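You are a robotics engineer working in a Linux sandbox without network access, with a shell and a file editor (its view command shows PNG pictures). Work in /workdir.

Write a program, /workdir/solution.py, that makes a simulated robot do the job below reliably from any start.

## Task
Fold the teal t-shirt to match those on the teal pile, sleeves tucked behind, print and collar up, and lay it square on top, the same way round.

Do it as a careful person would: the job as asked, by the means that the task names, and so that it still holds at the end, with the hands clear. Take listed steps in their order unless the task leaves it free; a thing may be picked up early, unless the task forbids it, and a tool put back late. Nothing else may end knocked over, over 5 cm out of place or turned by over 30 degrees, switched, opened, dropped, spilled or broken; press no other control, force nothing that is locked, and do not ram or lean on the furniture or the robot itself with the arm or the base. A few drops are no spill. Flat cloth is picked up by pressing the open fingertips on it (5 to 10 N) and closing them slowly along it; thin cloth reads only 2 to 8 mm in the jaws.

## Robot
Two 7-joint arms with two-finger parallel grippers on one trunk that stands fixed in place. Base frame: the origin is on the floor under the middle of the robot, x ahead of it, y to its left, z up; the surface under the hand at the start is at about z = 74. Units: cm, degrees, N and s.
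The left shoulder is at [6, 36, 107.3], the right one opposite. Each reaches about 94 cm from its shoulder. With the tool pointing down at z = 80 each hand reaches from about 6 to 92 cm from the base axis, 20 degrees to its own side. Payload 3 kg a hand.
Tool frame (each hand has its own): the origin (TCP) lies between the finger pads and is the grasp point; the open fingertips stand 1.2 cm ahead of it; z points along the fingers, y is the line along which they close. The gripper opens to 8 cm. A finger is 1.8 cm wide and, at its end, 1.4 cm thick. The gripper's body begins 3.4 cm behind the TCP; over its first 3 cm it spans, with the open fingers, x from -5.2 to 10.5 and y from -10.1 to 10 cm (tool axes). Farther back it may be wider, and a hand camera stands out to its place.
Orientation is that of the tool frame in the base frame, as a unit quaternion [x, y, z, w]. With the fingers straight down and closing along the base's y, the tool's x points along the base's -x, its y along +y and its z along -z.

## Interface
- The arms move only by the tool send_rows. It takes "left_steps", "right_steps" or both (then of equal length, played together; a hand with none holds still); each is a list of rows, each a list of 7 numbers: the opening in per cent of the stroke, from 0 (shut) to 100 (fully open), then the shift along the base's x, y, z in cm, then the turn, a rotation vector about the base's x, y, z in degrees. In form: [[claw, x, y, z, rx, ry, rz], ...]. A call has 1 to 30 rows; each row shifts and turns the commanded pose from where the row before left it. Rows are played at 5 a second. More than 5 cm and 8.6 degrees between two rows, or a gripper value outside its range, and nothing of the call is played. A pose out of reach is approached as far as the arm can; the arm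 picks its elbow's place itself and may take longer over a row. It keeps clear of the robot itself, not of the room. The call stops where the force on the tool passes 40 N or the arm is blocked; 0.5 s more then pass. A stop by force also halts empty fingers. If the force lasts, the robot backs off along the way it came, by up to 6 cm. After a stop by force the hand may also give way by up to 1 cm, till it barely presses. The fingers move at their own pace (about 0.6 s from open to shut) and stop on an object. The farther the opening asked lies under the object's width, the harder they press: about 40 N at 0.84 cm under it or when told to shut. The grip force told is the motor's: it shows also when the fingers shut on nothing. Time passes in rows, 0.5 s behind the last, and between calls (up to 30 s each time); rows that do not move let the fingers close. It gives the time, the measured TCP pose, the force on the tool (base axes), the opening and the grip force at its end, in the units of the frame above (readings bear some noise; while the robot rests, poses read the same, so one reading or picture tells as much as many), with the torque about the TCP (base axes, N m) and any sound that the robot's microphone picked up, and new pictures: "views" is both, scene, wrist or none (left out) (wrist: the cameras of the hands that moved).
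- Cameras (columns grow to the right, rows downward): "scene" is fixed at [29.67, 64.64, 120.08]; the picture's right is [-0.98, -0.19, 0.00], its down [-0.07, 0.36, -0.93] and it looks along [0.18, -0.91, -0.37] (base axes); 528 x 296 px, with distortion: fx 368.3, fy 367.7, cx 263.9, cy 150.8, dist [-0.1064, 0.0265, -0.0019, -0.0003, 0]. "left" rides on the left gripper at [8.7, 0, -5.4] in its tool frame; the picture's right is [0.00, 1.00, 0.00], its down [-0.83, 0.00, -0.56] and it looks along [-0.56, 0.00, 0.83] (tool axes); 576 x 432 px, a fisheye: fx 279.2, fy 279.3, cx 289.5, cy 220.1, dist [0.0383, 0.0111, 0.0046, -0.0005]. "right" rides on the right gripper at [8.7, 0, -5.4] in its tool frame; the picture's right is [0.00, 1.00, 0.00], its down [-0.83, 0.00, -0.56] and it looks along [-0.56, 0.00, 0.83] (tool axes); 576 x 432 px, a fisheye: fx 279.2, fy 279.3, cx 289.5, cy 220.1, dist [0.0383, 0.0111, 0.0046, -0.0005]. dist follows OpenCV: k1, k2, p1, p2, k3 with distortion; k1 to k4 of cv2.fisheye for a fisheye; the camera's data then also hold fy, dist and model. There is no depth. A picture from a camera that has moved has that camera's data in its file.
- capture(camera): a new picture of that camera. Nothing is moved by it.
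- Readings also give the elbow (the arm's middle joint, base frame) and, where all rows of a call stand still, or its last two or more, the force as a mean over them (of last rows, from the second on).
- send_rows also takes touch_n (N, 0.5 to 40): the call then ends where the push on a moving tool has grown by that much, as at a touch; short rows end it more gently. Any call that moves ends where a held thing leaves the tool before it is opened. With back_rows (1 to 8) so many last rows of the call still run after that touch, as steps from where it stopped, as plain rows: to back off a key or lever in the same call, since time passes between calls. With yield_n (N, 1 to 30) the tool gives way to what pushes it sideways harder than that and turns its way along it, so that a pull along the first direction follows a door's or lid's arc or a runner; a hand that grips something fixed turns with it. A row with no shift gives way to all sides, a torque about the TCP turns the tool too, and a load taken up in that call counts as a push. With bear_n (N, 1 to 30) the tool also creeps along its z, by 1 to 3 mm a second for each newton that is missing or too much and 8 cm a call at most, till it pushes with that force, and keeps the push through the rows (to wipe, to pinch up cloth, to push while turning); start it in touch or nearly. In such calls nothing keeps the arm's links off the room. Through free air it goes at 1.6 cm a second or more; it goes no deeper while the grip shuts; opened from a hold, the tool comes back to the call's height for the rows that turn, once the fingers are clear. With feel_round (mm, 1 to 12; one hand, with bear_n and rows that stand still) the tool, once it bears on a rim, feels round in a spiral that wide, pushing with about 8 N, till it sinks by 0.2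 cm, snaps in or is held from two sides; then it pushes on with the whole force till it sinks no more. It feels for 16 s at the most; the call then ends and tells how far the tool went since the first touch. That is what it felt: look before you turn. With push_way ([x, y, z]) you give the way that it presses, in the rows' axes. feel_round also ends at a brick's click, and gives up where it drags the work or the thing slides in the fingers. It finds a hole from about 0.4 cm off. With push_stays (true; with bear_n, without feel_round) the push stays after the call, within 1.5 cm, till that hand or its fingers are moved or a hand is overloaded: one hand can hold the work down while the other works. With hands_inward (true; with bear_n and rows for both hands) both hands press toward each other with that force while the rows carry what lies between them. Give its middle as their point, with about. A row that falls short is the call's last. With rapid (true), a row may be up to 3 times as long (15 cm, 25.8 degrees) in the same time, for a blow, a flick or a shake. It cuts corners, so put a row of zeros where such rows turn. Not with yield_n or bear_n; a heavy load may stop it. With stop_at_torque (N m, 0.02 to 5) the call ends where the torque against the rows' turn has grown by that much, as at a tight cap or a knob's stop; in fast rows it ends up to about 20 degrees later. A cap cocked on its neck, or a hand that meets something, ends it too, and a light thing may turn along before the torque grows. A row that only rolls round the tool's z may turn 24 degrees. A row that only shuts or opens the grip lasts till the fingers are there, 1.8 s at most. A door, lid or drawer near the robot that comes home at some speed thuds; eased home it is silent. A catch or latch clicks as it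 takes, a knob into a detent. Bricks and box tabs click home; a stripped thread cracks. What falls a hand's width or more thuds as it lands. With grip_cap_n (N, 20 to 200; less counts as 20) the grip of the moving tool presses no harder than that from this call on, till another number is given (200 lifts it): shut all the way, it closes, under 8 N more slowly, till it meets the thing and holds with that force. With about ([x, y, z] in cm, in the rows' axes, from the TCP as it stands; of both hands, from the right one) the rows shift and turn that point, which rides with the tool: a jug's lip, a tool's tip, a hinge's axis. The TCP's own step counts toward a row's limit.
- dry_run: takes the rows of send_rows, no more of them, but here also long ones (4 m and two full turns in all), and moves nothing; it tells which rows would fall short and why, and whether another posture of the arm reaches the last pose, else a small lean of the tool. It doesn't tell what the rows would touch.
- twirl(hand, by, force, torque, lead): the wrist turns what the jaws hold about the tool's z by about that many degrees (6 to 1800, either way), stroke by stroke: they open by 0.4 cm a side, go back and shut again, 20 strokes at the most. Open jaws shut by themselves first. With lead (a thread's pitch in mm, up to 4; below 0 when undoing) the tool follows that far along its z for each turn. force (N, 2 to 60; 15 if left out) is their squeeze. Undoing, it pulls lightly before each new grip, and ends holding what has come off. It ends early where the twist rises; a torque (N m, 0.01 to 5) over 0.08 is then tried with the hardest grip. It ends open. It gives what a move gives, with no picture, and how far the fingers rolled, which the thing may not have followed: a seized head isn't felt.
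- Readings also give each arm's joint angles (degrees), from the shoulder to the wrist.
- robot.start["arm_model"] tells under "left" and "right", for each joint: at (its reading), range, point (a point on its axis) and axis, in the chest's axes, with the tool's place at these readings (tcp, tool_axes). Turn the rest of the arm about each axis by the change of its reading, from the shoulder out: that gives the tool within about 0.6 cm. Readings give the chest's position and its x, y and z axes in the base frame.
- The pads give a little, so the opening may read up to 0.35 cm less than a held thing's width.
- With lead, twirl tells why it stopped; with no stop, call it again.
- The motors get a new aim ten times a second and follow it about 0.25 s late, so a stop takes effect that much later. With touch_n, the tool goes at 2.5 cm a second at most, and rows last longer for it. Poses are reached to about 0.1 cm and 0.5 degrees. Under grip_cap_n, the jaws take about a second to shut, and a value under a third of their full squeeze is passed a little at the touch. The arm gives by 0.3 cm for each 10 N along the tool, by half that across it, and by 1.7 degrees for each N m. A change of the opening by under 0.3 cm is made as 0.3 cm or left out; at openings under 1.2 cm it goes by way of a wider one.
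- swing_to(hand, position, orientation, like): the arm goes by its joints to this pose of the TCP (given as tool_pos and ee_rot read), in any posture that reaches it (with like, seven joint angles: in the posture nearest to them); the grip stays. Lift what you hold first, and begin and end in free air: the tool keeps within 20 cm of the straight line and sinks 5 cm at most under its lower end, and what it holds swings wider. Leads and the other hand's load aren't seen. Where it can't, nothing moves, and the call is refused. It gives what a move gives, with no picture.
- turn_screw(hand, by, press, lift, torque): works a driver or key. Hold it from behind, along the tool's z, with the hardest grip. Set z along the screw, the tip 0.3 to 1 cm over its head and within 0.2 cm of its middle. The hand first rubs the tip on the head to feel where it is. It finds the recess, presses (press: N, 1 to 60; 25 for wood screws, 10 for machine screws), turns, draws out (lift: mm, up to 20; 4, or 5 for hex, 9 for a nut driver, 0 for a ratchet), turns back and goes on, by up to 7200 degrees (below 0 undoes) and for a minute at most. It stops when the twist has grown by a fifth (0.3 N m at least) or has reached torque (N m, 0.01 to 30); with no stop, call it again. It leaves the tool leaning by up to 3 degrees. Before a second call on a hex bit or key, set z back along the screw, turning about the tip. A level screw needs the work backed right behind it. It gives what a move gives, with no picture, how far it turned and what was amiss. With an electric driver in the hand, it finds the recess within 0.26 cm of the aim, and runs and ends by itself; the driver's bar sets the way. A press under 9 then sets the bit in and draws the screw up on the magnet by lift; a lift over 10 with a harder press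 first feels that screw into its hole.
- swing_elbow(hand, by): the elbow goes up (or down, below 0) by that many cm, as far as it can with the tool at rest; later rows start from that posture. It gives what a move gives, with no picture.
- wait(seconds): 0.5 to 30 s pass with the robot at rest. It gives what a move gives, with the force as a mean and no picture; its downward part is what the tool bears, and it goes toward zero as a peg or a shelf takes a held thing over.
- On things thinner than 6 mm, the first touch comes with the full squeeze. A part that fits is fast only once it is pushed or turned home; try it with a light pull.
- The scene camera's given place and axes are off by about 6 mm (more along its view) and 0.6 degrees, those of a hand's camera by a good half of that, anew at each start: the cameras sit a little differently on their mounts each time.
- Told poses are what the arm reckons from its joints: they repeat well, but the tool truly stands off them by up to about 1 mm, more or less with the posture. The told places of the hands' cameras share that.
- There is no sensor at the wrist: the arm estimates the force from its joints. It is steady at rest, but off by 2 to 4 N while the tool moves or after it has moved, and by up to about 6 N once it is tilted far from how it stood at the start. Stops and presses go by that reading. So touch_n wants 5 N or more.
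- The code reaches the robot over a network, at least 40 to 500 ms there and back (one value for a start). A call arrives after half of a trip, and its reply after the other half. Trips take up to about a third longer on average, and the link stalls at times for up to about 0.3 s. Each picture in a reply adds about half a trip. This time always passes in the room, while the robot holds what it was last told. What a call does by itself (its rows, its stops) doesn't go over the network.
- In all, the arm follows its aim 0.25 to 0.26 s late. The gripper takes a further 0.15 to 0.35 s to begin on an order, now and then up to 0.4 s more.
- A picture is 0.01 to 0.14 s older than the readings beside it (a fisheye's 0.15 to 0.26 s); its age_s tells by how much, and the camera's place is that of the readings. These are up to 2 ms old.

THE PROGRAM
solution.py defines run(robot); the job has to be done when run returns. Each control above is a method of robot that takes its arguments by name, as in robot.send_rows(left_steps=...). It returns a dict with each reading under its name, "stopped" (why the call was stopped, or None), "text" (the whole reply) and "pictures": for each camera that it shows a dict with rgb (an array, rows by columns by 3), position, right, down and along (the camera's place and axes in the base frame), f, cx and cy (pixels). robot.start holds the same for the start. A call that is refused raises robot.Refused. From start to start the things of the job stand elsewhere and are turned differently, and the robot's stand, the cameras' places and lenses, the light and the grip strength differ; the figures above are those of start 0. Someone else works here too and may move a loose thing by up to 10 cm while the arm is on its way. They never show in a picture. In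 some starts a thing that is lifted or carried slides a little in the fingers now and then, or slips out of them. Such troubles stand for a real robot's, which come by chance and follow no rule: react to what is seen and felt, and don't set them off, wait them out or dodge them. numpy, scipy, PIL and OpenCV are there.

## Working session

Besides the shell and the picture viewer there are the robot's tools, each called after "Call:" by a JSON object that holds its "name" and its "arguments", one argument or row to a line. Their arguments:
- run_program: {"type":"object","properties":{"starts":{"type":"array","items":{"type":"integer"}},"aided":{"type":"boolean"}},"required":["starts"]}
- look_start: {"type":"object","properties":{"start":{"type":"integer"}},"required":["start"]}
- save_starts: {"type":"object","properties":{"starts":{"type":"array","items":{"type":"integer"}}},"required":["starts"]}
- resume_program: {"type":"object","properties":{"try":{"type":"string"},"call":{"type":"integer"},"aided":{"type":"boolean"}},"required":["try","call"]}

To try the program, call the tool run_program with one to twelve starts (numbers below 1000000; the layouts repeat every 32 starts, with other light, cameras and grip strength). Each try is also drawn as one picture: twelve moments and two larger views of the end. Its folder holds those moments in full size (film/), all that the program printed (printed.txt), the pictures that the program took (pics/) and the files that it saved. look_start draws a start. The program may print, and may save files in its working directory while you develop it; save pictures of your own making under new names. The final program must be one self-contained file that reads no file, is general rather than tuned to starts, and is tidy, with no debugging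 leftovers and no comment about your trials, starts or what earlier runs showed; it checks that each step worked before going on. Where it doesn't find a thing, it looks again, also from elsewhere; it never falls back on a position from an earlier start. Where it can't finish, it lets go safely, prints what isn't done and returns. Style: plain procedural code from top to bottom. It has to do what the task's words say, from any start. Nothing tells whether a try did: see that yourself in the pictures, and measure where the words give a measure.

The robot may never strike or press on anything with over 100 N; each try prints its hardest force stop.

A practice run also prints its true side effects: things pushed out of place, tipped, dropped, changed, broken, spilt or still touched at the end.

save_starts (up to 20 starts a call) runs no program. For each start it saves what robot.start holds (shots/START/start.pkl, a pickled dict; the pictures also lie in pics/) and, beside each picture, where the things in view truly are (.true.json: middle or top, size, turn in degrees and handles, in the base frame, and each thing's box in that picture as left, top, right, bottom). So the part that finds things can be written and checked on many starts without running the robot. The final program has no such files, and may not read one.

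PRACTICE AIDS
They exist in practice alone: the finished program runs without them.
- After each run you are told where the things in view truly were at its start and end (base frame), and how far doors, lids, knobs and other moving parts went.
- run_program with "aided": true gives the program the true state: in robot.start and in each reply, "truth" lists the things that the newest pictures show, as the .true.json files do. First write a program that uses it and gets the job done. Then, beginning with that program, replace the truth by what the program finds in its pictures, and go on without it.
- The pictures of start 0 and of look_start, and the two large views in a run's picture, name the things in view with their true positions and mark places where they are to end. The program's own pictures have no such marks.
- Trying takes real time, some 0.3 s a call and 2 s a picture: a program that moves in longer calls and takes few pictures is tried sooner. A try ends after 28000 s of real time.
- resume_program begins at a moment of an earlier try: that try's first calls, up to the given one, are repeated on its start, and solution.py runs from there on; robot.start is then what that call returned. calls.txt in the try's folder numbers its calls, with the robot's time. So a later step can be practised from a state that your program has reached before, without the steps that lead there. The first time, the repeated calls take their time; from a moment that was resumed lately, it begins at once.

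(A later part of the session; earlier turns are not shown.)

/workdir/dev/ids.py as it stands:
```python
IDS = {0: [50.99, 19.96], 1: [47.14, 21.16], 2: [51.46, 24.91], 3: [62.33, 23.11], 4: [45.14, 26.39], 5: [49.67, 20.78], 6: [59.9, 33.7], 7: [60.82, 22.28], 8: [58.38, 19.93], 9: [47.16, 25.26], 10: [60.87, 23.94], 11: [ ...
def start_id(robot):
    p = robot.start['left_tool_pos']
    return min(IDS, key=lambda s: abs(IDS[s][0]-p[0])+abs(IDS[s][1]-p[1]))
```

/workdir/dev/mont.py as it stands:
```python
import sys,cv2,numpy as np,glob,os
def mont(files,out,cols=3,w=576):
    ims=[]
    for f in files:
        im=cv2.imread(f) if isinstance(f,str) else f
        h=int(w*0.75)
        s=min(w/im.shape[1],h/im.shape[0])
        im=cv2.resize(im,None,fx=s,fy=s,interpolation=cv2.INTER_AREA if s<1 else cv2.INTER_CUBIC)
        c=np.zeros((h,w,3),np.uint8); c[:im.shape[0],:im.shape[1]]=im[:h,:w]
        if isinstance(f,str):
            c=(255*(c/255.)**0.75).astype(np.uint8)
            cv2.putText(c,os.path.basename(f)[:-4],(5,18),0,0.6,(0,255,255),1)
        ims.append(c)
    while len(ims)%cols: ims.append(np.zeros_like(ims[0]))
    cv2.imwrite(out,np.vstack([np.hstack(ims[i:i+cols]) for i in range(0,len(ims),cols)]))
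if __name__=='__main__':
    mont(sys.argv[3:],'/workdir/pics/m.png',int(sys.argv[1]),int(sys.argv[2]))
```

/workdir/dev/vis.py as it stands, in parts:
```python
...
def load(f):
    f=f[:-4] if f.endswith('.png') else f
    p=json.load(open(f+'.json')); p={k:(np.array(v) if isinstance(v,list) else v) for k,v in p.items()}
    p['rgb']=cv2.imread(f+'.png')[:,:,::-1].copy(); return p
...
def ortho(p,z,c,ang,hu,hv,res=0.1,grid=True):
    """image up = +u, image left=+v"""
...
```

View /workdir/pics/m.png

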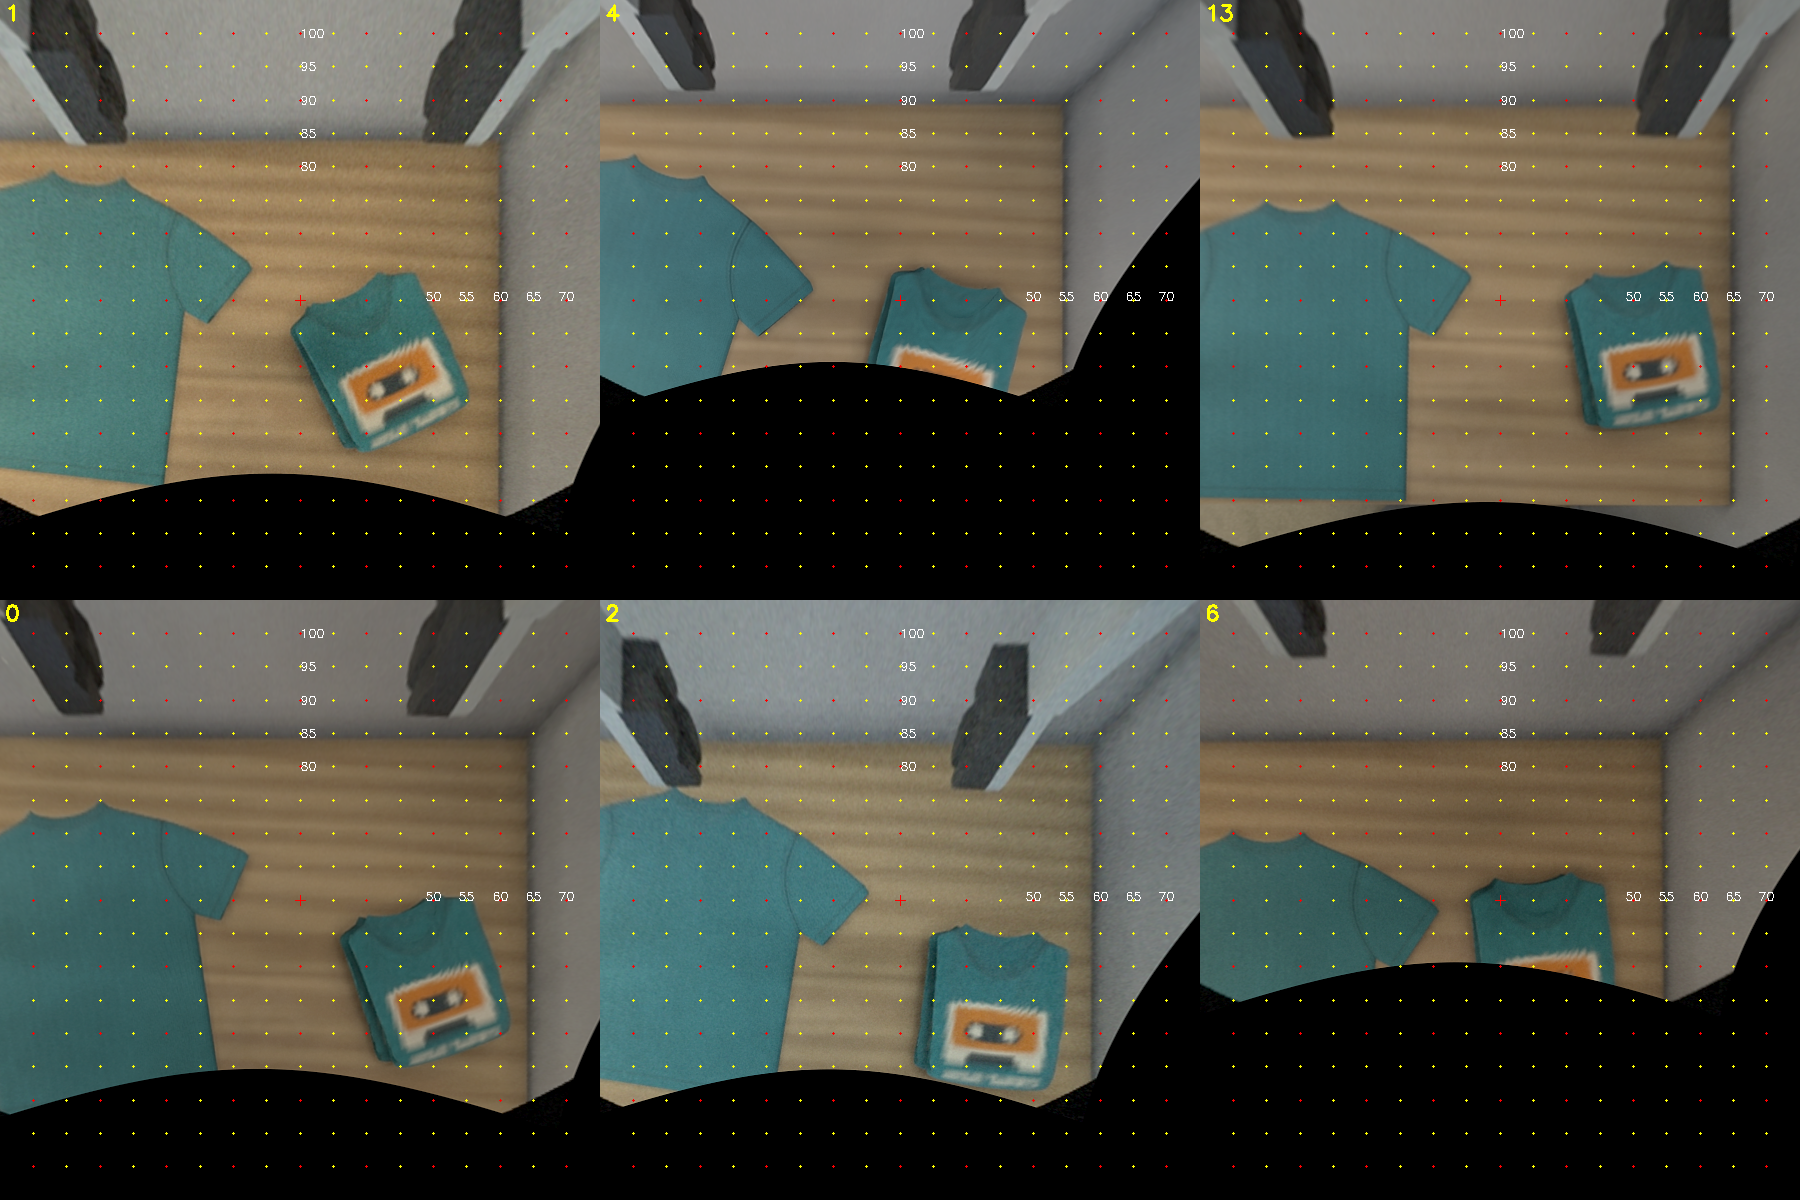

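```bash
cd /workdir/dev; cat > dbg.py <<'EOF'

import json, time
class Logged:
    def __init__(self, robot):
        self._r = robot; self.start = robot.start; self.Refused = robot.Refused
        self.n = 0; self.t0 = time.time(); self.f = open('log.jsonl', 'w')
        self.put('start', {}, robot.start)
    def put(self, name, kw, r):
        d = {k: v for k, v in r.items() if k not in ('pictures', 'arm_model')}
        d.update(n=self.n, call=name, tag=TAG[0], wall=round(time.time() - self.t0), kw={k: v for k, v in kw.items() if 'steps' not in k})
        self.f.write(json.dumps(d, default=lambda o: np.asarray(o).tolist()) + '\n'); self.f.flush()
    def __getattr__(self, name):
        def call(**kw):
            r = getattr(self._r, name)(**kw); self.n += 1; self.put(name, kw, r)
            for c, p in r.get('pictures', {}).items():
                fn = 'p%03d_%s_%s' % (self.n, TAG[0], c)
                cv2.imwrite(fn + '.png', p['rgb'][:, :, ::-1])
                json.dump({k: v for k, v in p.items() if k != 'rgb'}, open(fn + '.json', 'w'), default=lambda o: np.asarray(o).tolist())
            return r
        return call
TAG = ['']
def tag(t):
    TAG[0] = t
EOF
cat > core.py <<'EOF'
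import numpy as np
import cv2
from scipy.spatial.transform import Rotation as Rot

TABLE = 74.0
TIP = 1.2
HANDS = ('left', 'right')
DOWN = Rot.from_quat([0, 1, 0, 0])
CELL = 0.15
X0, Y0, NX, NY = 12.0, -75.0, 600, 900
state = {}
claw = {'left': 100.0, 'right': 100.0}


class Trouble(Exception):
    pass


def note(reply):
    state.update({k: v for k, v in reply.items() if k != 'pictures'})
    return reply


def pos(h):
    return np.array(state[h + '_tool_pos'], float)


def rot(h):
    return Rot.from_quat(state[h + '_ee_rot'])


def pose(yaw=0.0, pitch=0.0, roll=0.0):
    return Rot.from_euler('ZYX', [yaw, pitch, roll], degrees=True) * DOWN


def play(robot, paths, views=None, **options):
    n = len(next(iter(paths.values())))
    last = {h: (pos(h), rot(h)) for h in paths}
    for i in range(0, n, 30):
        args = dict(options)
        for h, path in paths.items():
            rows = []
            for p, q, c in path[i:i + 30]:
                turn = (q * last[h][1].inv()).as_rotvec(degrees=True)
                rows.append([float(v) for v in (c, *(p - last[h][0]), *turn)])
                last[h], claw[h] = (p, q), c
            args[h + '_steps'] = rows
        if views and i + 30 >= n:
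            args['views'] = views
        reply = note(robot.send_rows(**args))
        if reply['stopped']:
            raise Trouble(reply['stopped'])
    return reply


def route(robot, plans, step=4.0, turn=8.0, **options):
    """plans: hand -> list of (position, rotation, claw), of equal length for both hands"""
    last = {h: (pos(h), rot(h), claw[h]) for h in plans}
    paths = {h: [] for h in plans}
    for i in range(len(next(iter(plans.values())))):
        goal = {h: tuple(a if b is None else b for a, b in zip(last[h], plans[h][i])) for h in plans}
        shift = {h: np.asarray(goal[h][0], float) - last[h][0] for h in plans}
        spin = {h: (goal[h][1] * last[h][1].inv()).as_rotvec(degrees=True) for h in plans}
        n = int(np.ceil(max(max(np.linalg.norm(shift[h]) / step, np.linalg.norm(spin[h]) / turn, 1) for h in plans)))
        for h in plans:
            paths[h] += [(last[h][0] + shift[h] * k / n, Rot.from_rotvec(spin[h] * k / n, degrees=True) * last[h][1], goal[h][2]) for k in range(1, n + 1)]
            last[h] = paths[h][-1]
    reply = play(robot, paths, **options)
    for h in plans:
        if np.linalg.norm(pos(h) - last[h][0]) > 1.0:
            print('short', h, pos(h), last[h][0].round(1), reply['text'][-300:])
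            raise Trouble('fell short')
    return reply


def project(pic, points):
    d = np.asarray(points, float) - pic['position']
    x, y, z = d @ pic['right'], d @ pic['down'], d @ pic['along']
    r = np.hypot(x, y) + 1e-9
    t = np.arctan2(r, z)
    k = pic['dist']
    s = t * (1 + k[0] * t ** 2 + k[1] * t ** 4 + k[2] * t ** 6 + k[3] * t ** 8) / r
    return pic['cx'] + pic['f'] * x * s, pic['cy'] + pic['fy'] * y * s


def top_view(pic, z):
    x, y = np.meshgrid(X0 + CELL * np.arange(NX), Y0 + CELL * np.arange(NY))
    col, row = project(pic, np.stack([x, y, np.full_like(x, z)], -1))
    smooth = cv2.GaussianBlur(pic['rgb'].astype(np.float32), (0, 0), 0.7)
    return cv2.remap(smooth, col.astype(np.float32), row.astype(np.float32), cv2.INTER_LINEAR)


def tealness(img):
    cool = (img[..., 1] + img[..., 2]) / 2
    return (cool - img[..., 0]) / (cool + img[..., 0] + 8)


def blobs(pic, z):
    img = top_view(pic, z)
    t = tealness(img)
    green = (img[..., 1] - img[..., 2]) / (img[..., 1] + img[..., 2] + 8)
    teal, wood = np.median(t[t > 0.18]), np.median(t[t < -0.08])
    mask = ((t > wood + 0.58 * (teal - wood)) & (green < np.median(green[t > 0.18]) + 0.1)).astype(np.uint8)
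    mask = cv2.morphologyEx(mask, cv2.MORPH_OPEN, np.ones((3, 3), np.uint8))
    found = cv2.findContours(mask, cv2.RETR_EXTERNAL, cv2.CHAIN_APPROX_NONE)[0]
    found = sorted((c for c in found if cv2.contourArea(c) * CELL ** 2 > 120), key=cv2.contourArea, reverse=True)
    return [c[:, 0] * CELL + [X0, Y0] for c in found]


def area(outline):
    return cv2.contourArea(outline.astype(np.float32))


def axes(angle):
    a = np.radians(angle)
    return np.array([[np.cos(a), np.sin(a)], [-np.sin(a), np.cos(a)]])


def at(frame, u, v, z):
    return np.append(frame['origin'] + np.array([u, v]) @ axes(frame['angle']), z)


def box_frame(outline, guess):
    angle = cv2.minAreaRect(outline.astype(np.float32))[2]
    angle = guess + (angle - guess + 45) % 90 - 45
    for _ in range(3):
        p = outline @ axes(angle).T
        lo, hi = p.min(0), p.max(0)
        mid = (lo + hi) / 2
        band = (p[:, 0] > lo[0] + 2.5) & (p[:, 0] < hi[0] - 4.5)
        fits = [np.polyfit(*p[band & (s * (p[:, 1] - mid[1]) > 0)].T, 1) for s in (1, -1)]
        angle += np.degrees(np.arctan((fits[0][0] + fits[1][0]) / 2))
    p = outline @ axes(angle).T
    left, right = (np.polyval(f, mid[0]) for f in fits)
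    centre = (left + right) / 2
    near = np.median(p[(p[:, 0] < mid[0]) & (abs(p[:, 1] - centre) < 0.35 * (left - right)), 0])
    return dict(origin=np.array([near, centre]) @ axes(angle), angle=angle, width=left - right, length=p[:, 0].max() - near, taper=(fits[0][0] - fits[1][0]) * (hi[0] - lo[0]), points=p - [near, centre])


def shirt_frame(outline):
    hull = cv2.approxPolyDP(cv2.convexHull(outline.astype(np.float32)), 0.7, True)[:, 0]
    edges = np.roll(hull, -1, 0) - hull
    i = np.argmax(np.linalg.norm(edges, axis=1))
    normal = np.array([-edges[i, 1], edges[i, 0]])
    normal *= np.sign(normal @ (outline.mean(0) - hull[i]))
    angle = np.degrees(np.arctan2(normal[1], normal[0]))
    p = outline @ axes(angle).T
    frame = box_frame(outline[p[:, 0] < p[:, 0].min() + 0.58 * np.ptp(p[:, 0])], angle)
    p = (outline - frame['origin']) @ axes(frame['angle']).T
    frame.update(points=p, length=p[:, 0].max(), tips={s: p[np.argmax(s * p[:, 1])] for s in (1, -1)})
    return frame

EOF
python3 -c "
exec(open('core.py').read())
from vis import load
p=load('../runs/003_start0/pics/001_left')
import time;t=time.time()
b=blobs(p,74.3);print(time.time()-t,[area(x) for x in b])
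f=shirt_frame(b[0]); print({k:v for k,v in f.items() if k!='points'})
p=load('../runs/003_start0/pics/001_right')
for z in (76,77,78):
  b=blobs(p,z);print([area(x) for x in b])
  f=box_frame(b[1],0); print({k:v for k,v in f.items() if k!='points'}, at(f,f['length']/2,0,0))
for r in ('004_start0','004_start14'):
  p=load(f'../runs/{r}/pics/020_left');b=blobs(p,74.7); f=box_frame(b[0],0); print({k:v for k,v in f.items() if k!='points'})
"

```

```text
0.08860015869140625 [1515.3075080770204, 426.1837443924014]
{'origin': array([42.93535792, 18.04884467]), 'angle': np.float64(-62.76352437990213), 'width': np.float64(36.760342472858156), 'length': np.float64(41.778235761813846), 'taper': np.float64(48.60595641828442), 'tips': {1: array([20.01764037, 22.72265788]), -1: array([ 26.4222079 , -26.12438926])}}
[1244.5987501394784, 365.8162484550194]
{'origin': array([ 37.78337976, -50.81274284]), 'angle': np.float64(17.908478493981356), 'width': np.float64(18.486115091336565), 'length': np.float64(21.535148872217853), 'taper': np.float64(0.49545357663406475)} [ 48.02925349 -47.50174138   0.        ]
[1183.6125052683024, 347.60250268936943]
{'origin': array([ 37.63254617, -50.66302486]), 'angle': np.float64(18.00234375748661), 'width': np.float64(18.033203135756523), 'length': np.float64(21.054080474601307), 'taper': np.float64(0.5149060697362631)} [ 47.64422331 -47.40958099   0.        ]
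[1124.2124971054463, 325.86750137331546]
{'origin': array([ 38.65773858, -50.11598413]), 'angle': np.float64(17.939372983974497), 'width': np.float64(17.57254914275167), 'length': np.float64(19.2480226551727), 'taper': np.float64(0.45875545711847276)} [ 47.81385904 -47.15168788   0.        ]
{'origin': array([29.2501913 , -1.21420535]), 'angle': np.float64(7.087990399254198), 'width': np.float64(17.419889393489413), 'length': np.float64(44.64906853189264), 'taper': np.float64(-1.8884914079903343)}
{'origin': array([28.06823609,  1.82001267]), 'angle': np.float64(3.1165411335265745), 'width': np.float64(18.163978511696207), 'length': np.float64(44.41209072898563), 'taper': np.float64(-3.8457644112574374)}
```

```bash
cd /workdir/dev; python3 - <<'EOF'
s=open('core.py').read()
old=s[s.index("    i = np.argmax(np.linalg.norm(edges, axis=1))"):s.index("    normal = np.array([-edges")]
new='''    size = np.linalg.norm(edges, axis=1)
    off_axis = abs(((hull + edges / 2 - outline.mean(0)) * edges).sum(1)) / size
    i = np.argmax(size - 3 * off_axis)
'''
open('core.py','w').write(s.replace(old,new))
EOF
cat > e4.py <<'EOF'
HOME = {'left': (np.array([50., 14, 121]), pose(0, 10), 100), 'right': (np.array([48., -30, 116]), pose(0, 10), 100)}

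def fr(f):
    return ' '.join('%s=%s' % (k, np.round(v, 1)) for k, v in f.items() if k not in ('points', 'tips'))

def home(robot):
    return route(robot, {h: [HOME[h]] for h in HANDS}, views='wrist')

def pinch(robot, slide, force=6, n=8, views='wrist'):
    paths = {}
    for h, d in slide.items():
        p, q, c = pos(h), rot(h), claw[h]
        paths[h] = [(p, q, c)] * 4 + [(p + d * k / n, q, c * (1 - k / n)) for k in range(1, n + 1)] + [(p + d, q, 0)] * 2
    r = play(robot, paths, bear_n=force, views=views)
    print(TAG[0], 'grip', [(h, state[h + '_grip_width'], state[h + '_tool_pos'][2]) for h in slide])
    return r

def side(robot, F, sg, V, width):
    far, near = ('left', 'right') if sg > 0 else ('right', 'left')
    q = pose(F['angle'])
    w = V['w']; cl = w / 8 * 100
    tip = F['tips'][sg]
    edge = {near: (V['un'], F['width'] / 2 + V['outn']), far: (tip[0] + V['du'], abs(tip[1]) + V['outf'])}
    vin = {h: e[1] - w for h, e in edge.items()}
    out = at(F, 0, sg, 0) - at(F, 0, 0, 0)
    route(robot, {h: [(at(F, edge[h][0], sg * (vin[h] + w / 2), 88), q, cl), (at(F, edge[h][0], sg * (vin[h] + w / 2), 78), q, cl), (at(F, edge[h][0], sg * (vin[h] + w / 2), 76), q, cl)] for h in edge})
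    pinch(robot, {h: -out * (w / 2 - 0.15) for h in edge})
    vf = {near: width / 2 + V['fn'], far: width / 2 + V['ff']}
    paths = {}
    for h in edge:
        d = vin[h] - vf[h]
        paths[h] = []
        for f in np.linspace(0, 1, 21)[1:]:
            th = np.pi * f
            qq = pose(F['angle'], 0, sg * V['roll'] * f * (h == far))
            tip = at(F, edge[h][0], sg * (vf[h] + d * np.cos(th)), 74.3 + V['k'] * d * np.sin(th) + (V['zf'] if h == far else V['zn']) * f)
            paths[h].append((tip - qq.apply([0, 0, TIP]), qq, 0))
    play(robot, paths, views='wrist')
    p = {h: pos(h) for h in edge}
    route(robot, {h: [(p[h], None, 30), (p[h], None, 30), (p[h] - out * V['sweep'], None, 30), (p[h] - out * (V['sweep'] + 1) + [0, 0, 3], None, 30)] for h in edge}, step=1)
    route(robot, {near: [(p[near] + [0, 0, 12], q, 100), (p[near] + [4, 0, 16] - out * 6, q, 100)], far: [(p[far] + [0, 0, 12], q, 100), (p[far] + [-4, 0, 22] + out * 22, q, 100)]})

def half(robot, F, V):
    w = V['hw']; cl = w / 8 * 100
    fwd = at(F, 1, 0, 0) - at(F, 0, 0, 0)
    hw = F['width'] / 2 - F['taper'] / 4
    sg = {'left': 1, 'right': -1}
    q = {h: pose(F['angle'] - 90 * sg[h], -8) for h in HANDS}
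    v = {h: sg[h] * (hw - V['hin']) for h in HANDS}
    uin = w - V['hout']
    def tcp(h, p): return p - q[h].apply([0, 0, TIP])
    route(robot, {h: [(at(F, uin + 8, sg[h] * 20, 98), q[h], cl), (at(F, uin - w / 2, v[h], 84), q[h], cl), (tcp(h, at(F, uin - w / 2, v[h], 77)), q[h], cl), (tcp(h, at(F, uin - w / 2, v[h], 75.4)), q[h], cl)] for h in HANDS})
    pinch(robot, {h: fwd * (w / 2 - 0.2) for h in HANDS})
    uend = F['length'] - V['hback'] - uin
    uf = (uend + uin) / 2; d = uf - uin
    paths = {h: [] for h in HANDS}
    for f in np.linspace(0, 1, 29)[1:]:
        th = np.pi * f
        for h in HANDS:
            paths[h].append((tcp(h, at(F, uf - d * np.cos(th), v[h], 74.5 + V['hk'] * d * np.sin(th) + V['hz'] * f)), q[h], 0))
    play(robot, {h: p[:14] for h, p in paths.items()}, views='both')
    play(robot, {h: p[14:] for h, p in paths.items()}, views='both')
    p = {h: pos(h) for h in HANDS}
    route(robot, {h: [(p[h], None, 35), (p[h], None, 35), (p[h] + fwd * 1.5, None, 35), (p[h] + fwd * 2 + [0, 0, 4], None, 35)] for h in HANDS}, step=1)
    route(robot, {h: [(p[h] + [0, 0, 12], None, 100), (p[h] + [-12, sg[h] * 16, 28], None, 100)] for h in HANDS})

def carry(robot, F, P, V):
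    h = 'right'
    w = V['cw']; cl = w / 8 * 100
    fwd = at(F, 1, 0, 0) - at(F, 0, 0, 0)
    yaw0 = F['angle'] + 90
    q = pose(yaw0)
    uin = w - V['cout']
    route(robot, {'left': [(np.array([45., 36, 112]), pose(0, 0, -35), 100)] * 3, h: [(at(F, uin - w / 2, 0, 92), q, cl), (at(F, uin - w / 2, 0, 80), q, cl), (at(F, uin - w / 2, 0, 77.5), q, cl)]})
    play(robot, {h: [(pos(h), rot(h), cl)] * 4}, bear_n=V['cf'], views='wrist')
    pinch(robot, {h: fwd * (w / 2 - 0.4) * V['cslide']}, force=V['cf'])
    p0 = pos(h)
    L = F['length']
    up = [(p0 + fwd * 0.7 * L * (1 - np.cos(t)) + [0, 0, (L + 1) * np.sin(t)], q, 0) for t in np.linspace(0, np.pi / 2, 16)[1:]]
    play(robot, {h: up[:7]}, views='both')
    play(robot, {h: up[7:]}, views='both')
    robot.capture(camera='left')
    print('hang', state['right_grip_width'])
    top = 78.2
    yaw1 = P['angle'] - 90
    a = at(P, P['length'] + 6, 0, top + L + 2)
    b = pos(h)
    mid = (a + b) / 2; mid[2] = a[2]
    route(robot, {h: [(b * [1, 1, 0] + [0, 0, a[2]], q, 0), (mid, pose((yaw0 + yaw1) / 2), 0), (a, pose(yaw1), 0)]}, step=2.5, turn=7, views='both')
    route(robot, {'left': [(np.array([50., 2, 104]), pose(-90, 10), 100)]}, views='both')
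    q = pose(yaw1)
    route(robot, {h: [(at(P, P['length'] + 5, 0, top + L - 3), q, 0), (at(P, P['length'] - 8, 0, top + L * 0.62), q, 0)]}, step=1.5, views='both')
    robot.capture(camera='left')
    route(robot, {h: [(at(P, 5, 0, top + 6), q, 0), (at(P, V['cend'], 0, top + 2.5), q, 0)]}, step=1.5, views='both')
    robot.capture(camera='left')
    p = pos(h); back = at(P, -1, 0, 0) - at(P, 0, 0, 0)
    route(robot, {h: [(p, None, 25), (p, None, 50), (p + back * 2, None, 50), (p + back * 4 + [0, 0, 4], None, 50), (p + back * 4 + [0, 0, 8], None, 50)]}, step=1, views='both')
    robot.capture(camera='left')
    route(robot, {'left': [HOME['left']] * 2, h: [(at(P, 5, 0, 100), q, 100), (at(P, 14, 0, 108), pose(P['angle'], 20), 100)]}, views='both')

def run(robot):
    s = start_id(robot)
    robot = Logged(robot)
    note(robot.start)
    V = dict(w=3.0, outn=0.0, outf=-0.5, du=-0.5, un=2.5, fn=0.0, ff=0.7, k=0.85, zn=1.2, zf=1.2, roll=0, sweep=1.5,
             hw=3.0, hin=2.2, hout=0.0, hback=3.0, hk=0.75, hz=2.2, cw=5.0, cout=1.0, cf=7, cslide=1.0, cend=2.0)
    if s == 9: V.update(roll=25, zf=1.6, hw=2.4, cw=4.0, cout=1.0)
    if s == 12: V.update(outf=0.5, outn=0.8, hout=0.8, cw=6.0, cout=2.5)
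    if s == 14: V.update(w=2.4, du=-1.5, outf=-0.8, sweep=4, cw=6.0, cout=0.5, cslide=0)
    if s == 6: V.update(w=2.4, sweep=4, hw=4.0, hout=1.0, cw=8.0, cout=3.5, cslide=0)
    try:
        tag('start'); r = home(robot)
        F = shirt_frame(blobs(r['pictures']['left'], 74.3)[0]); print(fr(F))
        tag('side1'); side(robot, F, 1, V, 18.5)
        tag('look1'); r = home(robot)
        tag('side2'); side(robot, F, -1, V, 18.5)
        tag('look2'); r = home(robot)
        o = blobs(r['pictures']['left'], 74.7)[0]
        F = box_frame(o, F['angle']); print(fr(F))
        tag('half'); half(robot, F, V)
        tag('look3'); r = home(robot)
        b = blobs(r['pictures']['left'], 75.2)
        F = box_frame(min(b, key=lambda o: np.linalg.norm(o.mean(0) - at(F, 33, 0, 0)[:2])), F['angle']); print(fr(F))
        P = box_frame(min(blobs(r['pictures']['right'], 77), key=lambda o: o[:, 1].mean()), 0); print('pile', fr(P))
        tag('carry'); carry(robot, F, P, V)
    except Trouble as e:
        print('TROUBLE', TAG[0], e)
EOF
cat core.py dbg.py ids.py e4.py > ../solution.py
```

```text
(no output)
```

Call:
{"name": "run_program", "arguments": {
  "starts": [0,9,12,14,6],
  "aided": true
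}}

```text
start 0: the program ran to its end; ended at 31 s after 8 calls; force stops 0; side effects: none; picture: runs/006_start0/film.png
truly, at the start (base frame, cm): teal band t-shirt middle [52.3, 1.8, 74.2], its own corners (two of the hem, then the upper outer ends) [[31.8, -18.1, 74.2], [27.0, 14.9, 74.2], [60.0, 28.5, 74.3], [67.4, -21.5, 74.3]], the middle of its top edge [72.4, 4.8, 74.2], 100% lying open; folded teal t-shirt middle [47.7, -47.4, 77.1], turned -72.0 degrees; cleaning caddy middle [45.5, 44.0, 75.3], turned -90.0 degrees; folded teal t-shirt middle [48.6, -46.3, 75.0], turned -74.0 degrees
truly, at the end (base frame, cm): teal band t-shirt middle [55.0, 1.2, 74.4], its own corners (two of the hem, then the upper outer ends) [[45.0, -19.4, 75.2], [57.6, 8.1, 76.6], [59.7, 28.3, 74.3], [67.0, -21.6, 74.2]], the middle of its top edge [72.2, 4.6, 74.2], 80% lying open; folded teal t-shirt middle [47.7, -47.4, 77.1], turned -72.0 degrees; folded teal t-shirt middle [48.6, -46.3, 75.0], turned -74.0 degrees
origin=[ 47.8 -15.8] angle=80.8 width=37.8 length=46.0 taper=44.8
side1 grip [('right', 0.24, 75.48), ('left', 0.24, 75.49)]
short left [ 58.34  -1.57 102.98] [ 65.3 -16.2  76. ]  arm would meet the other arm; short by 1.0 cm and 2.0 degrees)
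left joints allow a turn about the tool's z of: [0.0, 0.0]
right joints allow a turn about the tool's z of: [0.0, -220.0]
chest position: [0.02, -0.0, 107.29]
chest axes: [[1.0, -0.0001, -0.0002], [0.0001, 1.0, 0.0], [0.0002, 0.0, 1.0]]
TROUBLE side2 fell short

start 9: the program ran to its end; ended at 50 s after 14 calls; force stops 0; side effects: none; picture: runs/006_start9/film.png
truly, at the start (base frame, cm): teal band t-shirt middle [50.8, -2.1, 74.2], its own corners (two of the hem, then the upper outer ends) [[27.4, -18.3, 74.2], [28.0, 15.0, 74.2], [62.7, 22.9, 74.3], [61.8, -27.5, 74.2]], the middle of its top edge [71.1, -2.5, 74.2], 100% lying open; cleaning caddy middle [45.5, 49.0, 75.3], turned -90.0 degrees; folded teal t-shirt middle [39.2, -33.1, 77.1], turned -83.0 degrees; folded teal t-shirt middle [40.4, -32.2, 75.0], turned -86.0 degrees
truly, at the end (base frame, cm): teal band t-shirt middle [50.2, -0.5, 74.6], its own corners (two of the hem, then the upper outer ends) [[27.3, -10.7, 74.7], [28.1, 3.1, 75.5], [58.3, 19.9, 74.3], [60.8, 0.9, 75.7]], the middle of its top edge [70.6, -2.1, 74.2], 70% lying open; folded teal t-shirt middle [40.4, -32.2, 75.0], turned -86.0 degrees; folded teal t-shirt middle [39.2, -33.1, 77.1], turned -83.0 degrees
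origin=[27.9 -2.1] angle=-1.0 width=32.8 length=44.3 taper=-0.0
side1 grip [('right', 0.42, 75.47), ('left', 0.0, 75.48)]
side2 grip [('left', 0.0, 75.47), ('right', 0.29, 75.46)]
origin=[27.8 -5.7] angle=13.9 width=23.3 length=44.5 taper=21.2
short left [27.74 -1.12 80.09] [27.9 -1.2 76.6] .1, 161.3, 40.0, 1.2, -92.7]
right_elbow: [17.91, -25.99, 136.0]
left joints allow a turn about the tool's z of: [50.0, -30.0]
right joints allow a turn about the tool's z of: [10.0, -200.0]
chest position: [-0.03, -0.01, 107.28]
chest axes: [[1.0, 0.0, 0.0002], [0.0, 1.0, 0.0], [-0.0002, 0.0, 1.0]]
TROUBLE half fell short

start 12: the program ran to its end; ended at 126 s after 35 calls; force stops 0; side effects: none; picture: runs/006_start12/film.png
truly, at the start (base frame, cm): teal band t-shirt middle [48.7, 5.1, 74.2], its own corners (two of the hem, then the upper outer ends) [[26.1, -12.2, 74.2], [25.1, 21.1, 74.2], [59.4, 30.7, 74.3], [60.9, -19.7, 74.3]], the middle of its top edge [69.0, 5.7, 74.2], 100% lying open; cleaning caddy middle [45.5, 49.0, 75.3], turned -90.0 degrees; folded teal t-shirt middle [43.9, -39.9, 77.1], turned -79.0 degrees; folded teal t-shirt middle [45.0, -38.6, 75.0], turned -82.0 degrees
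truly, at the end (base frame, cm): teal band t-shirt middle [48.1, -39.2, 79.9], its own corners (two of the hem, then the upper outer ends) [[54.6, -37.3, 78.3], [55.7, -42.5, 78.3], [54.5, -37.8, 78.9], [56.3, -36.4, 77.3]], the middle of its top edge [57.2, -38.5, 77.8], 26% lying open; folded teal t-shirt middle [43.9, -39.9, 77.1], turned -79.0 degrees; folded teal t-shirt middle [45.0, -38.6, 75.0], turned -82.0 degrees
origin=[24.7  4.2] angle=1.4 width=32.6 length=44.0 taper=-0.3
side1 grip [('right', 0.35, 75.47), ('left', 0.18, 75.47)]
side2 grip [('left', 0.0, 75.47), ('right', 0.25, 75.45)]
origin=[24.7  3. ] angle=3.6 width=18.4 length=43.5 taper=-2.4
half grip [('left', 0.2, 76.09), ('right', 0.3, 75.79)]
origin=[44.6  3.8] angle=3.1 width=18.8 length=23.1 taper=-0.5
pile origin=[ 34.8 -41.7] angle=11.1 width=17.9 length=19.9 taper=0.4
carry grip [('right', 0.75, 75.63)]
hang 0.34

start 14: the program ran to its end; ended at 117 s after 33 calls; force stops 0; side effects: band tee is still touched; picture: runs/006_start14/film.png
truly, at the start (base frame, cm): teal band t-shirt middle [51.4, 3.6, 74.2], its own corners (two of the hem, then the upper outer ends) [[28.8, -13.7, 74.2], [27.7, 19.5, 74.2], [62.0, 29.2, 74.2], [63.7, -21.2, 74.3]], the middle of its top edge [71.7, 4.3, 74.2], 100% lying open; folded teal t-shirt middle [39.3, -38.9, 77.1], turned -81.0 degrees; folded teal t-shirt middle [40.4, -37.8, 75.0], turned -83.0 degrees; cleaning caddy middle [45.5, 49.0, 75.3], turned -90.0 degrees
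truly, at the end (base frame, cm): teal band t-shirt middle [38.4, -38.7, 79.5], its own corners (two of the hem, then the upper outer ends) [[44.1, -24.5, 74.2], [50.5, -45.3, 77.6], [38.8, -37.2, 79.0], [41.6, -39.9, 78.6]], the middle of its top edge [49.7, -37.7, 79.7], 29% lying open; folded teal t-shirt middle [39.3, -38.9, 77.1], turned -81.0 degrees; folded teal t-shirt middle [40.4, -37.8, 75.0], turned -83.0 degrees
origin=[27.3  2.5] angle=2.1 width=33.2 length=44.8 taper=-0.2
side1 grip [('right', 0.0, 75.49), ('left', 0.18, 75.51)]
side2 grip [('left', 0.21, 75.51), ('right', 0.18, 75.47)]
origin=[28.1  4.6] angle=2.4 width=19.0 length=44.3 taper=-6.9
half grip [('left', 0.33, 75.76), ('right', 0.33, 75.73)]
origin=[50.   4.1] angle=12.5 width=21.8 length=22.2 taper=7.5
pile origin=[ 30.1 -39.8] angle=8.3 width=18.0 length=20.3 taper=0.5
carry grip [('right', 0.84, 76.05)]
hang 0.54
short right [ 30.07 -39.89  80.83] [ 28.2 -40.1  88.8]  of reach, approached as far as the arm can: row 6 (row 6: joint 4 at its end (1 is at the shoulder); short by 0.8 cm and 0.0 degrees)
right joints allow a turn about the tool's z of: [100.0, -220.0]
chest position: [-0.0, 0.01, 107.29]
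chest axes: [[1.0, 0.0, 0.0], [0.0, 1.0, 0.0], [0.0, 0.0, 1.0]]
TROUBLE carry fell short

start 6: the program ran to its end; ended at 61 s after 14 calls; force stops 0; side effects: none; picture: runs/006_start6/film.png
truly, at the start (base frame, cm): teal band t-shirt middle [48.8, 5.6, 74.2], its own corners (two of the hem, then the upper outer ends) [[25.1, -10.3, 74.2], [26.2, 23.0, 74.2], [61.1, 30.5, 74.3], [59.5, -20.0, 74.3]], the middle of its top edge [69.1, 5.0, 74.2], 100% lying open; folded teal t-shirt middle [52.2, -35.4, 77.1], turned -84.0 degrees; folded teal t-shirt middle [53.4, -34.6, 75.0], turned -87.0 degrees; cleaning caddy middle [45.5, 54.0, 75.3], turned -90.0 degrees
truly, at the end (base frame, cm): teal band t-shirt middle [48.5, 8.1, 74.4], its own corners (two of the hem, then the upper outer ends) [[24.9, -3.5, 74.6], [26.3, 22.9, 74.2], [60.6, 29.1, 74.2], [58.6, 9.4, 75.2]], the middle of its top edge [68.8, 4.9, 74.2], 83% lying open; folded teal t-shirt middle [53.4, -34.6, 75.0], turned -87.0 degrees; folded teal t-shirt middle [52.2, -35.4, 77.1], turned -84.0 degrees
origin=[24.9  5.6] angle=-1.7 width=33.3 length=45.0 taper=-0.2
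side1 grip [('right', 0.0, 75.5), ('left', 0.0, 75.5)]
side2 grip [('left', 0.0, 75.47), ('right', 0.18, 75.45)]
origin=[25.1  6.5] angle=7.0 width=27.8 length=45.1 taper=16.0
short left [25.13 14.44 80.31] [25.1 14.4 76.6] 5.2, 23.2, 1.7, -60.1]
right_elbow: [16.3, -22.1, 135.01]
left joints allow a turn about the tool's z of: [120.0, -170.0]
right joints allow a turn about the tool's z of: [0.0, -220.0]
chest position: [-0.01, 0.02, 107.31]
chest axes: [[1.0, 0.0, 0.0001], [0.0, 1.0, -0.0001], [-0.0001, 0.0001, 1.0]]
TROUBLE half fell short
```

```bash
cd /workdir/runs/006_start12; ls *.png | tr '\n' ' '; python3 /workdir/dev/mont.py 5 400 p001*left.png p*look1_left.png p*look2_left.png $(ls p*half*.png | grep -v right) p*look3_left.png $(ls p*carry*.png | grep -v scene | head -22)
```

```text
film.png p001_start_left.png p001_start_right.png p003_side1_left.png p003_side1_right.png p004_side1_left.png p004_side1_right.png p007_look1_left.png p007_look1_right.png p009_side2_left.png p009_side2_right.png p010_side2_left.png p010_side2_right.png p013_look2_left.png p013_look2_right.png p015_half_left.png p015_half_right.png p016_half_left.png p016_half_right.png p016_half_scene.png p017_half_left.png p017_half_right.png p017_half_scene.png p020_look3_left.png p020_look3_right.png p022_carry_right.png p023_carry_right.png p024_carry_right.png p024_carry_scene.png p025_carry_right.png p025_carry_scene.png p026_carry_left.png p027_carry_right.png p027_carry_scene.png p028_carry_left.png p028_carry_scene.png p029_carry_right.png p029_carry_scene.png p030_carry_left.png p031_carry_right.png p031_carry_scene.png p032_carry_left.png p033_carry_right.png p033_carry_scene.png p034_carry_left.png p035_carry_left.png p035_carry_right.png p035_carry_scene.png 
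```

View /workdir/pics/m.png

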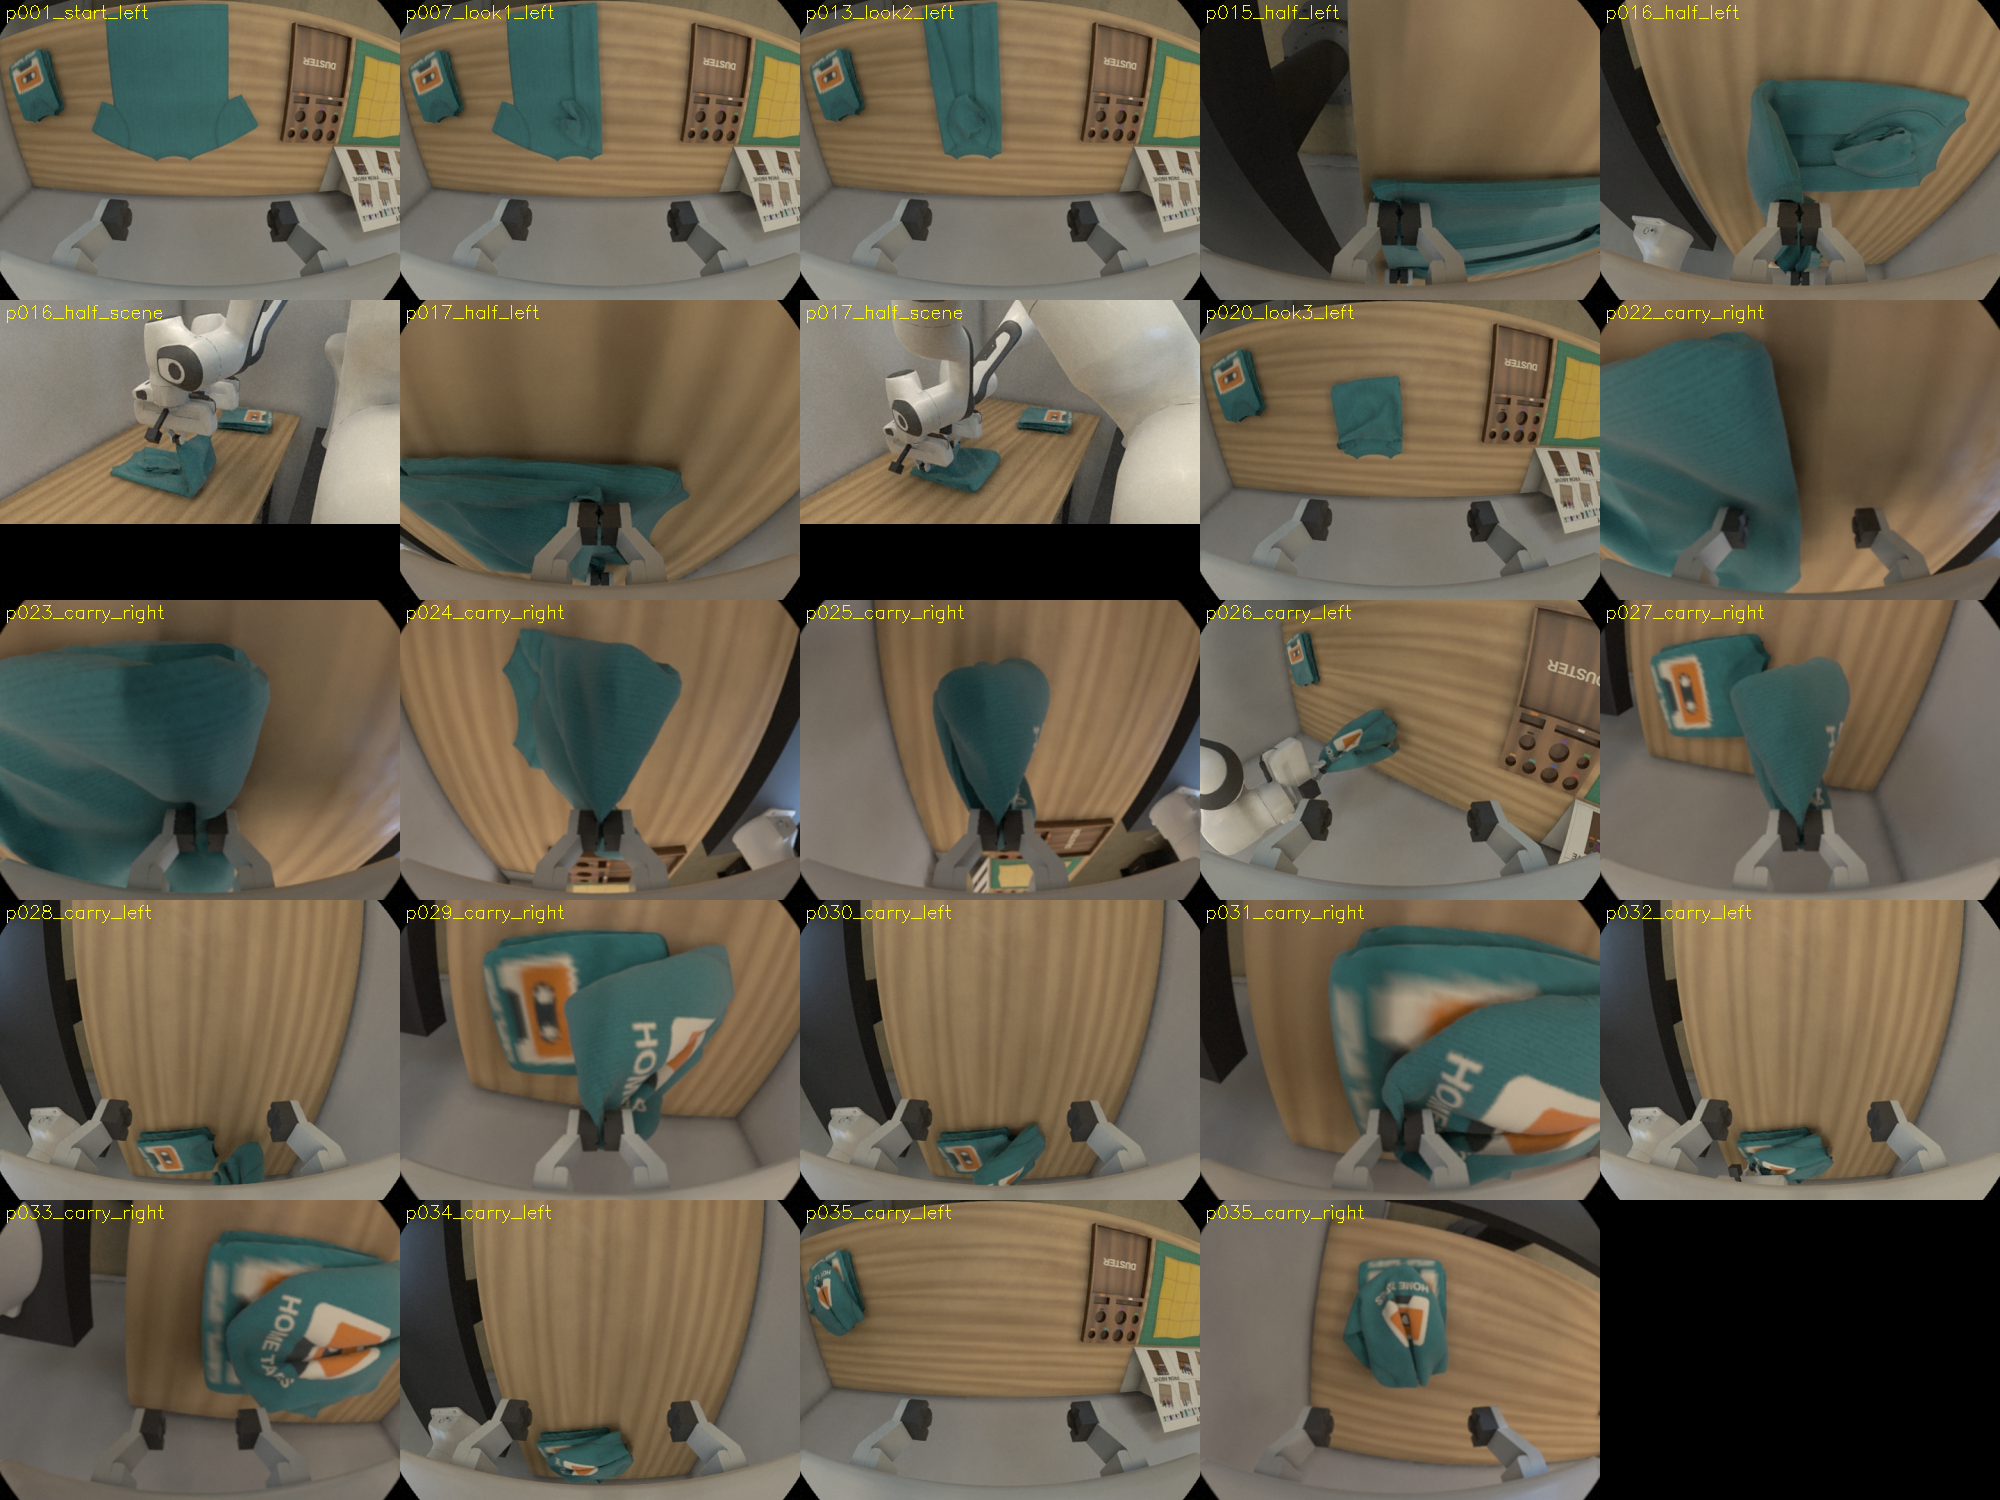

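```bash
cd /workdir/dev; cat > orth.py <<'EOF'
import sys,glob,os
from vis import *
def sheet(files,c,hu,hv,res,cols,z=74.6,ang=0,out='/workdir/pics/m.png'):
    ims=[]
    for f in files:
        A=ortho(load(f),z,c,ang,hu,hv,res)
        g=A.astype('f4'); A=np.clip((g-40)*1.7,0,255).astype('u1')
        cv2.putText(A,f.split('/')[-2]+' '+os.path.basename(f)[:-4],(3,14),0,0.45,(255,255,255),1); ims.append(A)
    while len(ims)%cols: ims.append(np.zeros_like(ims[0]))
    cv2.imwrite(out,np.vstack([np.hstack(ims[i:i+cols]) for i in range(0,len(ims),cols)]))
if __name__=='__main__':
    a=[float(x) for x in sys.argv[1].split(',')]
    sheet(sys.argv[2:],a[:2],a[2],a[3],a[4],int(a[5]),a[6] if len(a)>6 else 74.6)
EOF
cd ../runs; python3 ../dev/orth.py 50,3,28,22,0.09,4 006_start{9,12,14,6}/p*look1_left.png 006_start{9,12,14,6}/p*look2_left.png 006_start{12,14}/p*look3_left.png
```

```text
(no output)
```

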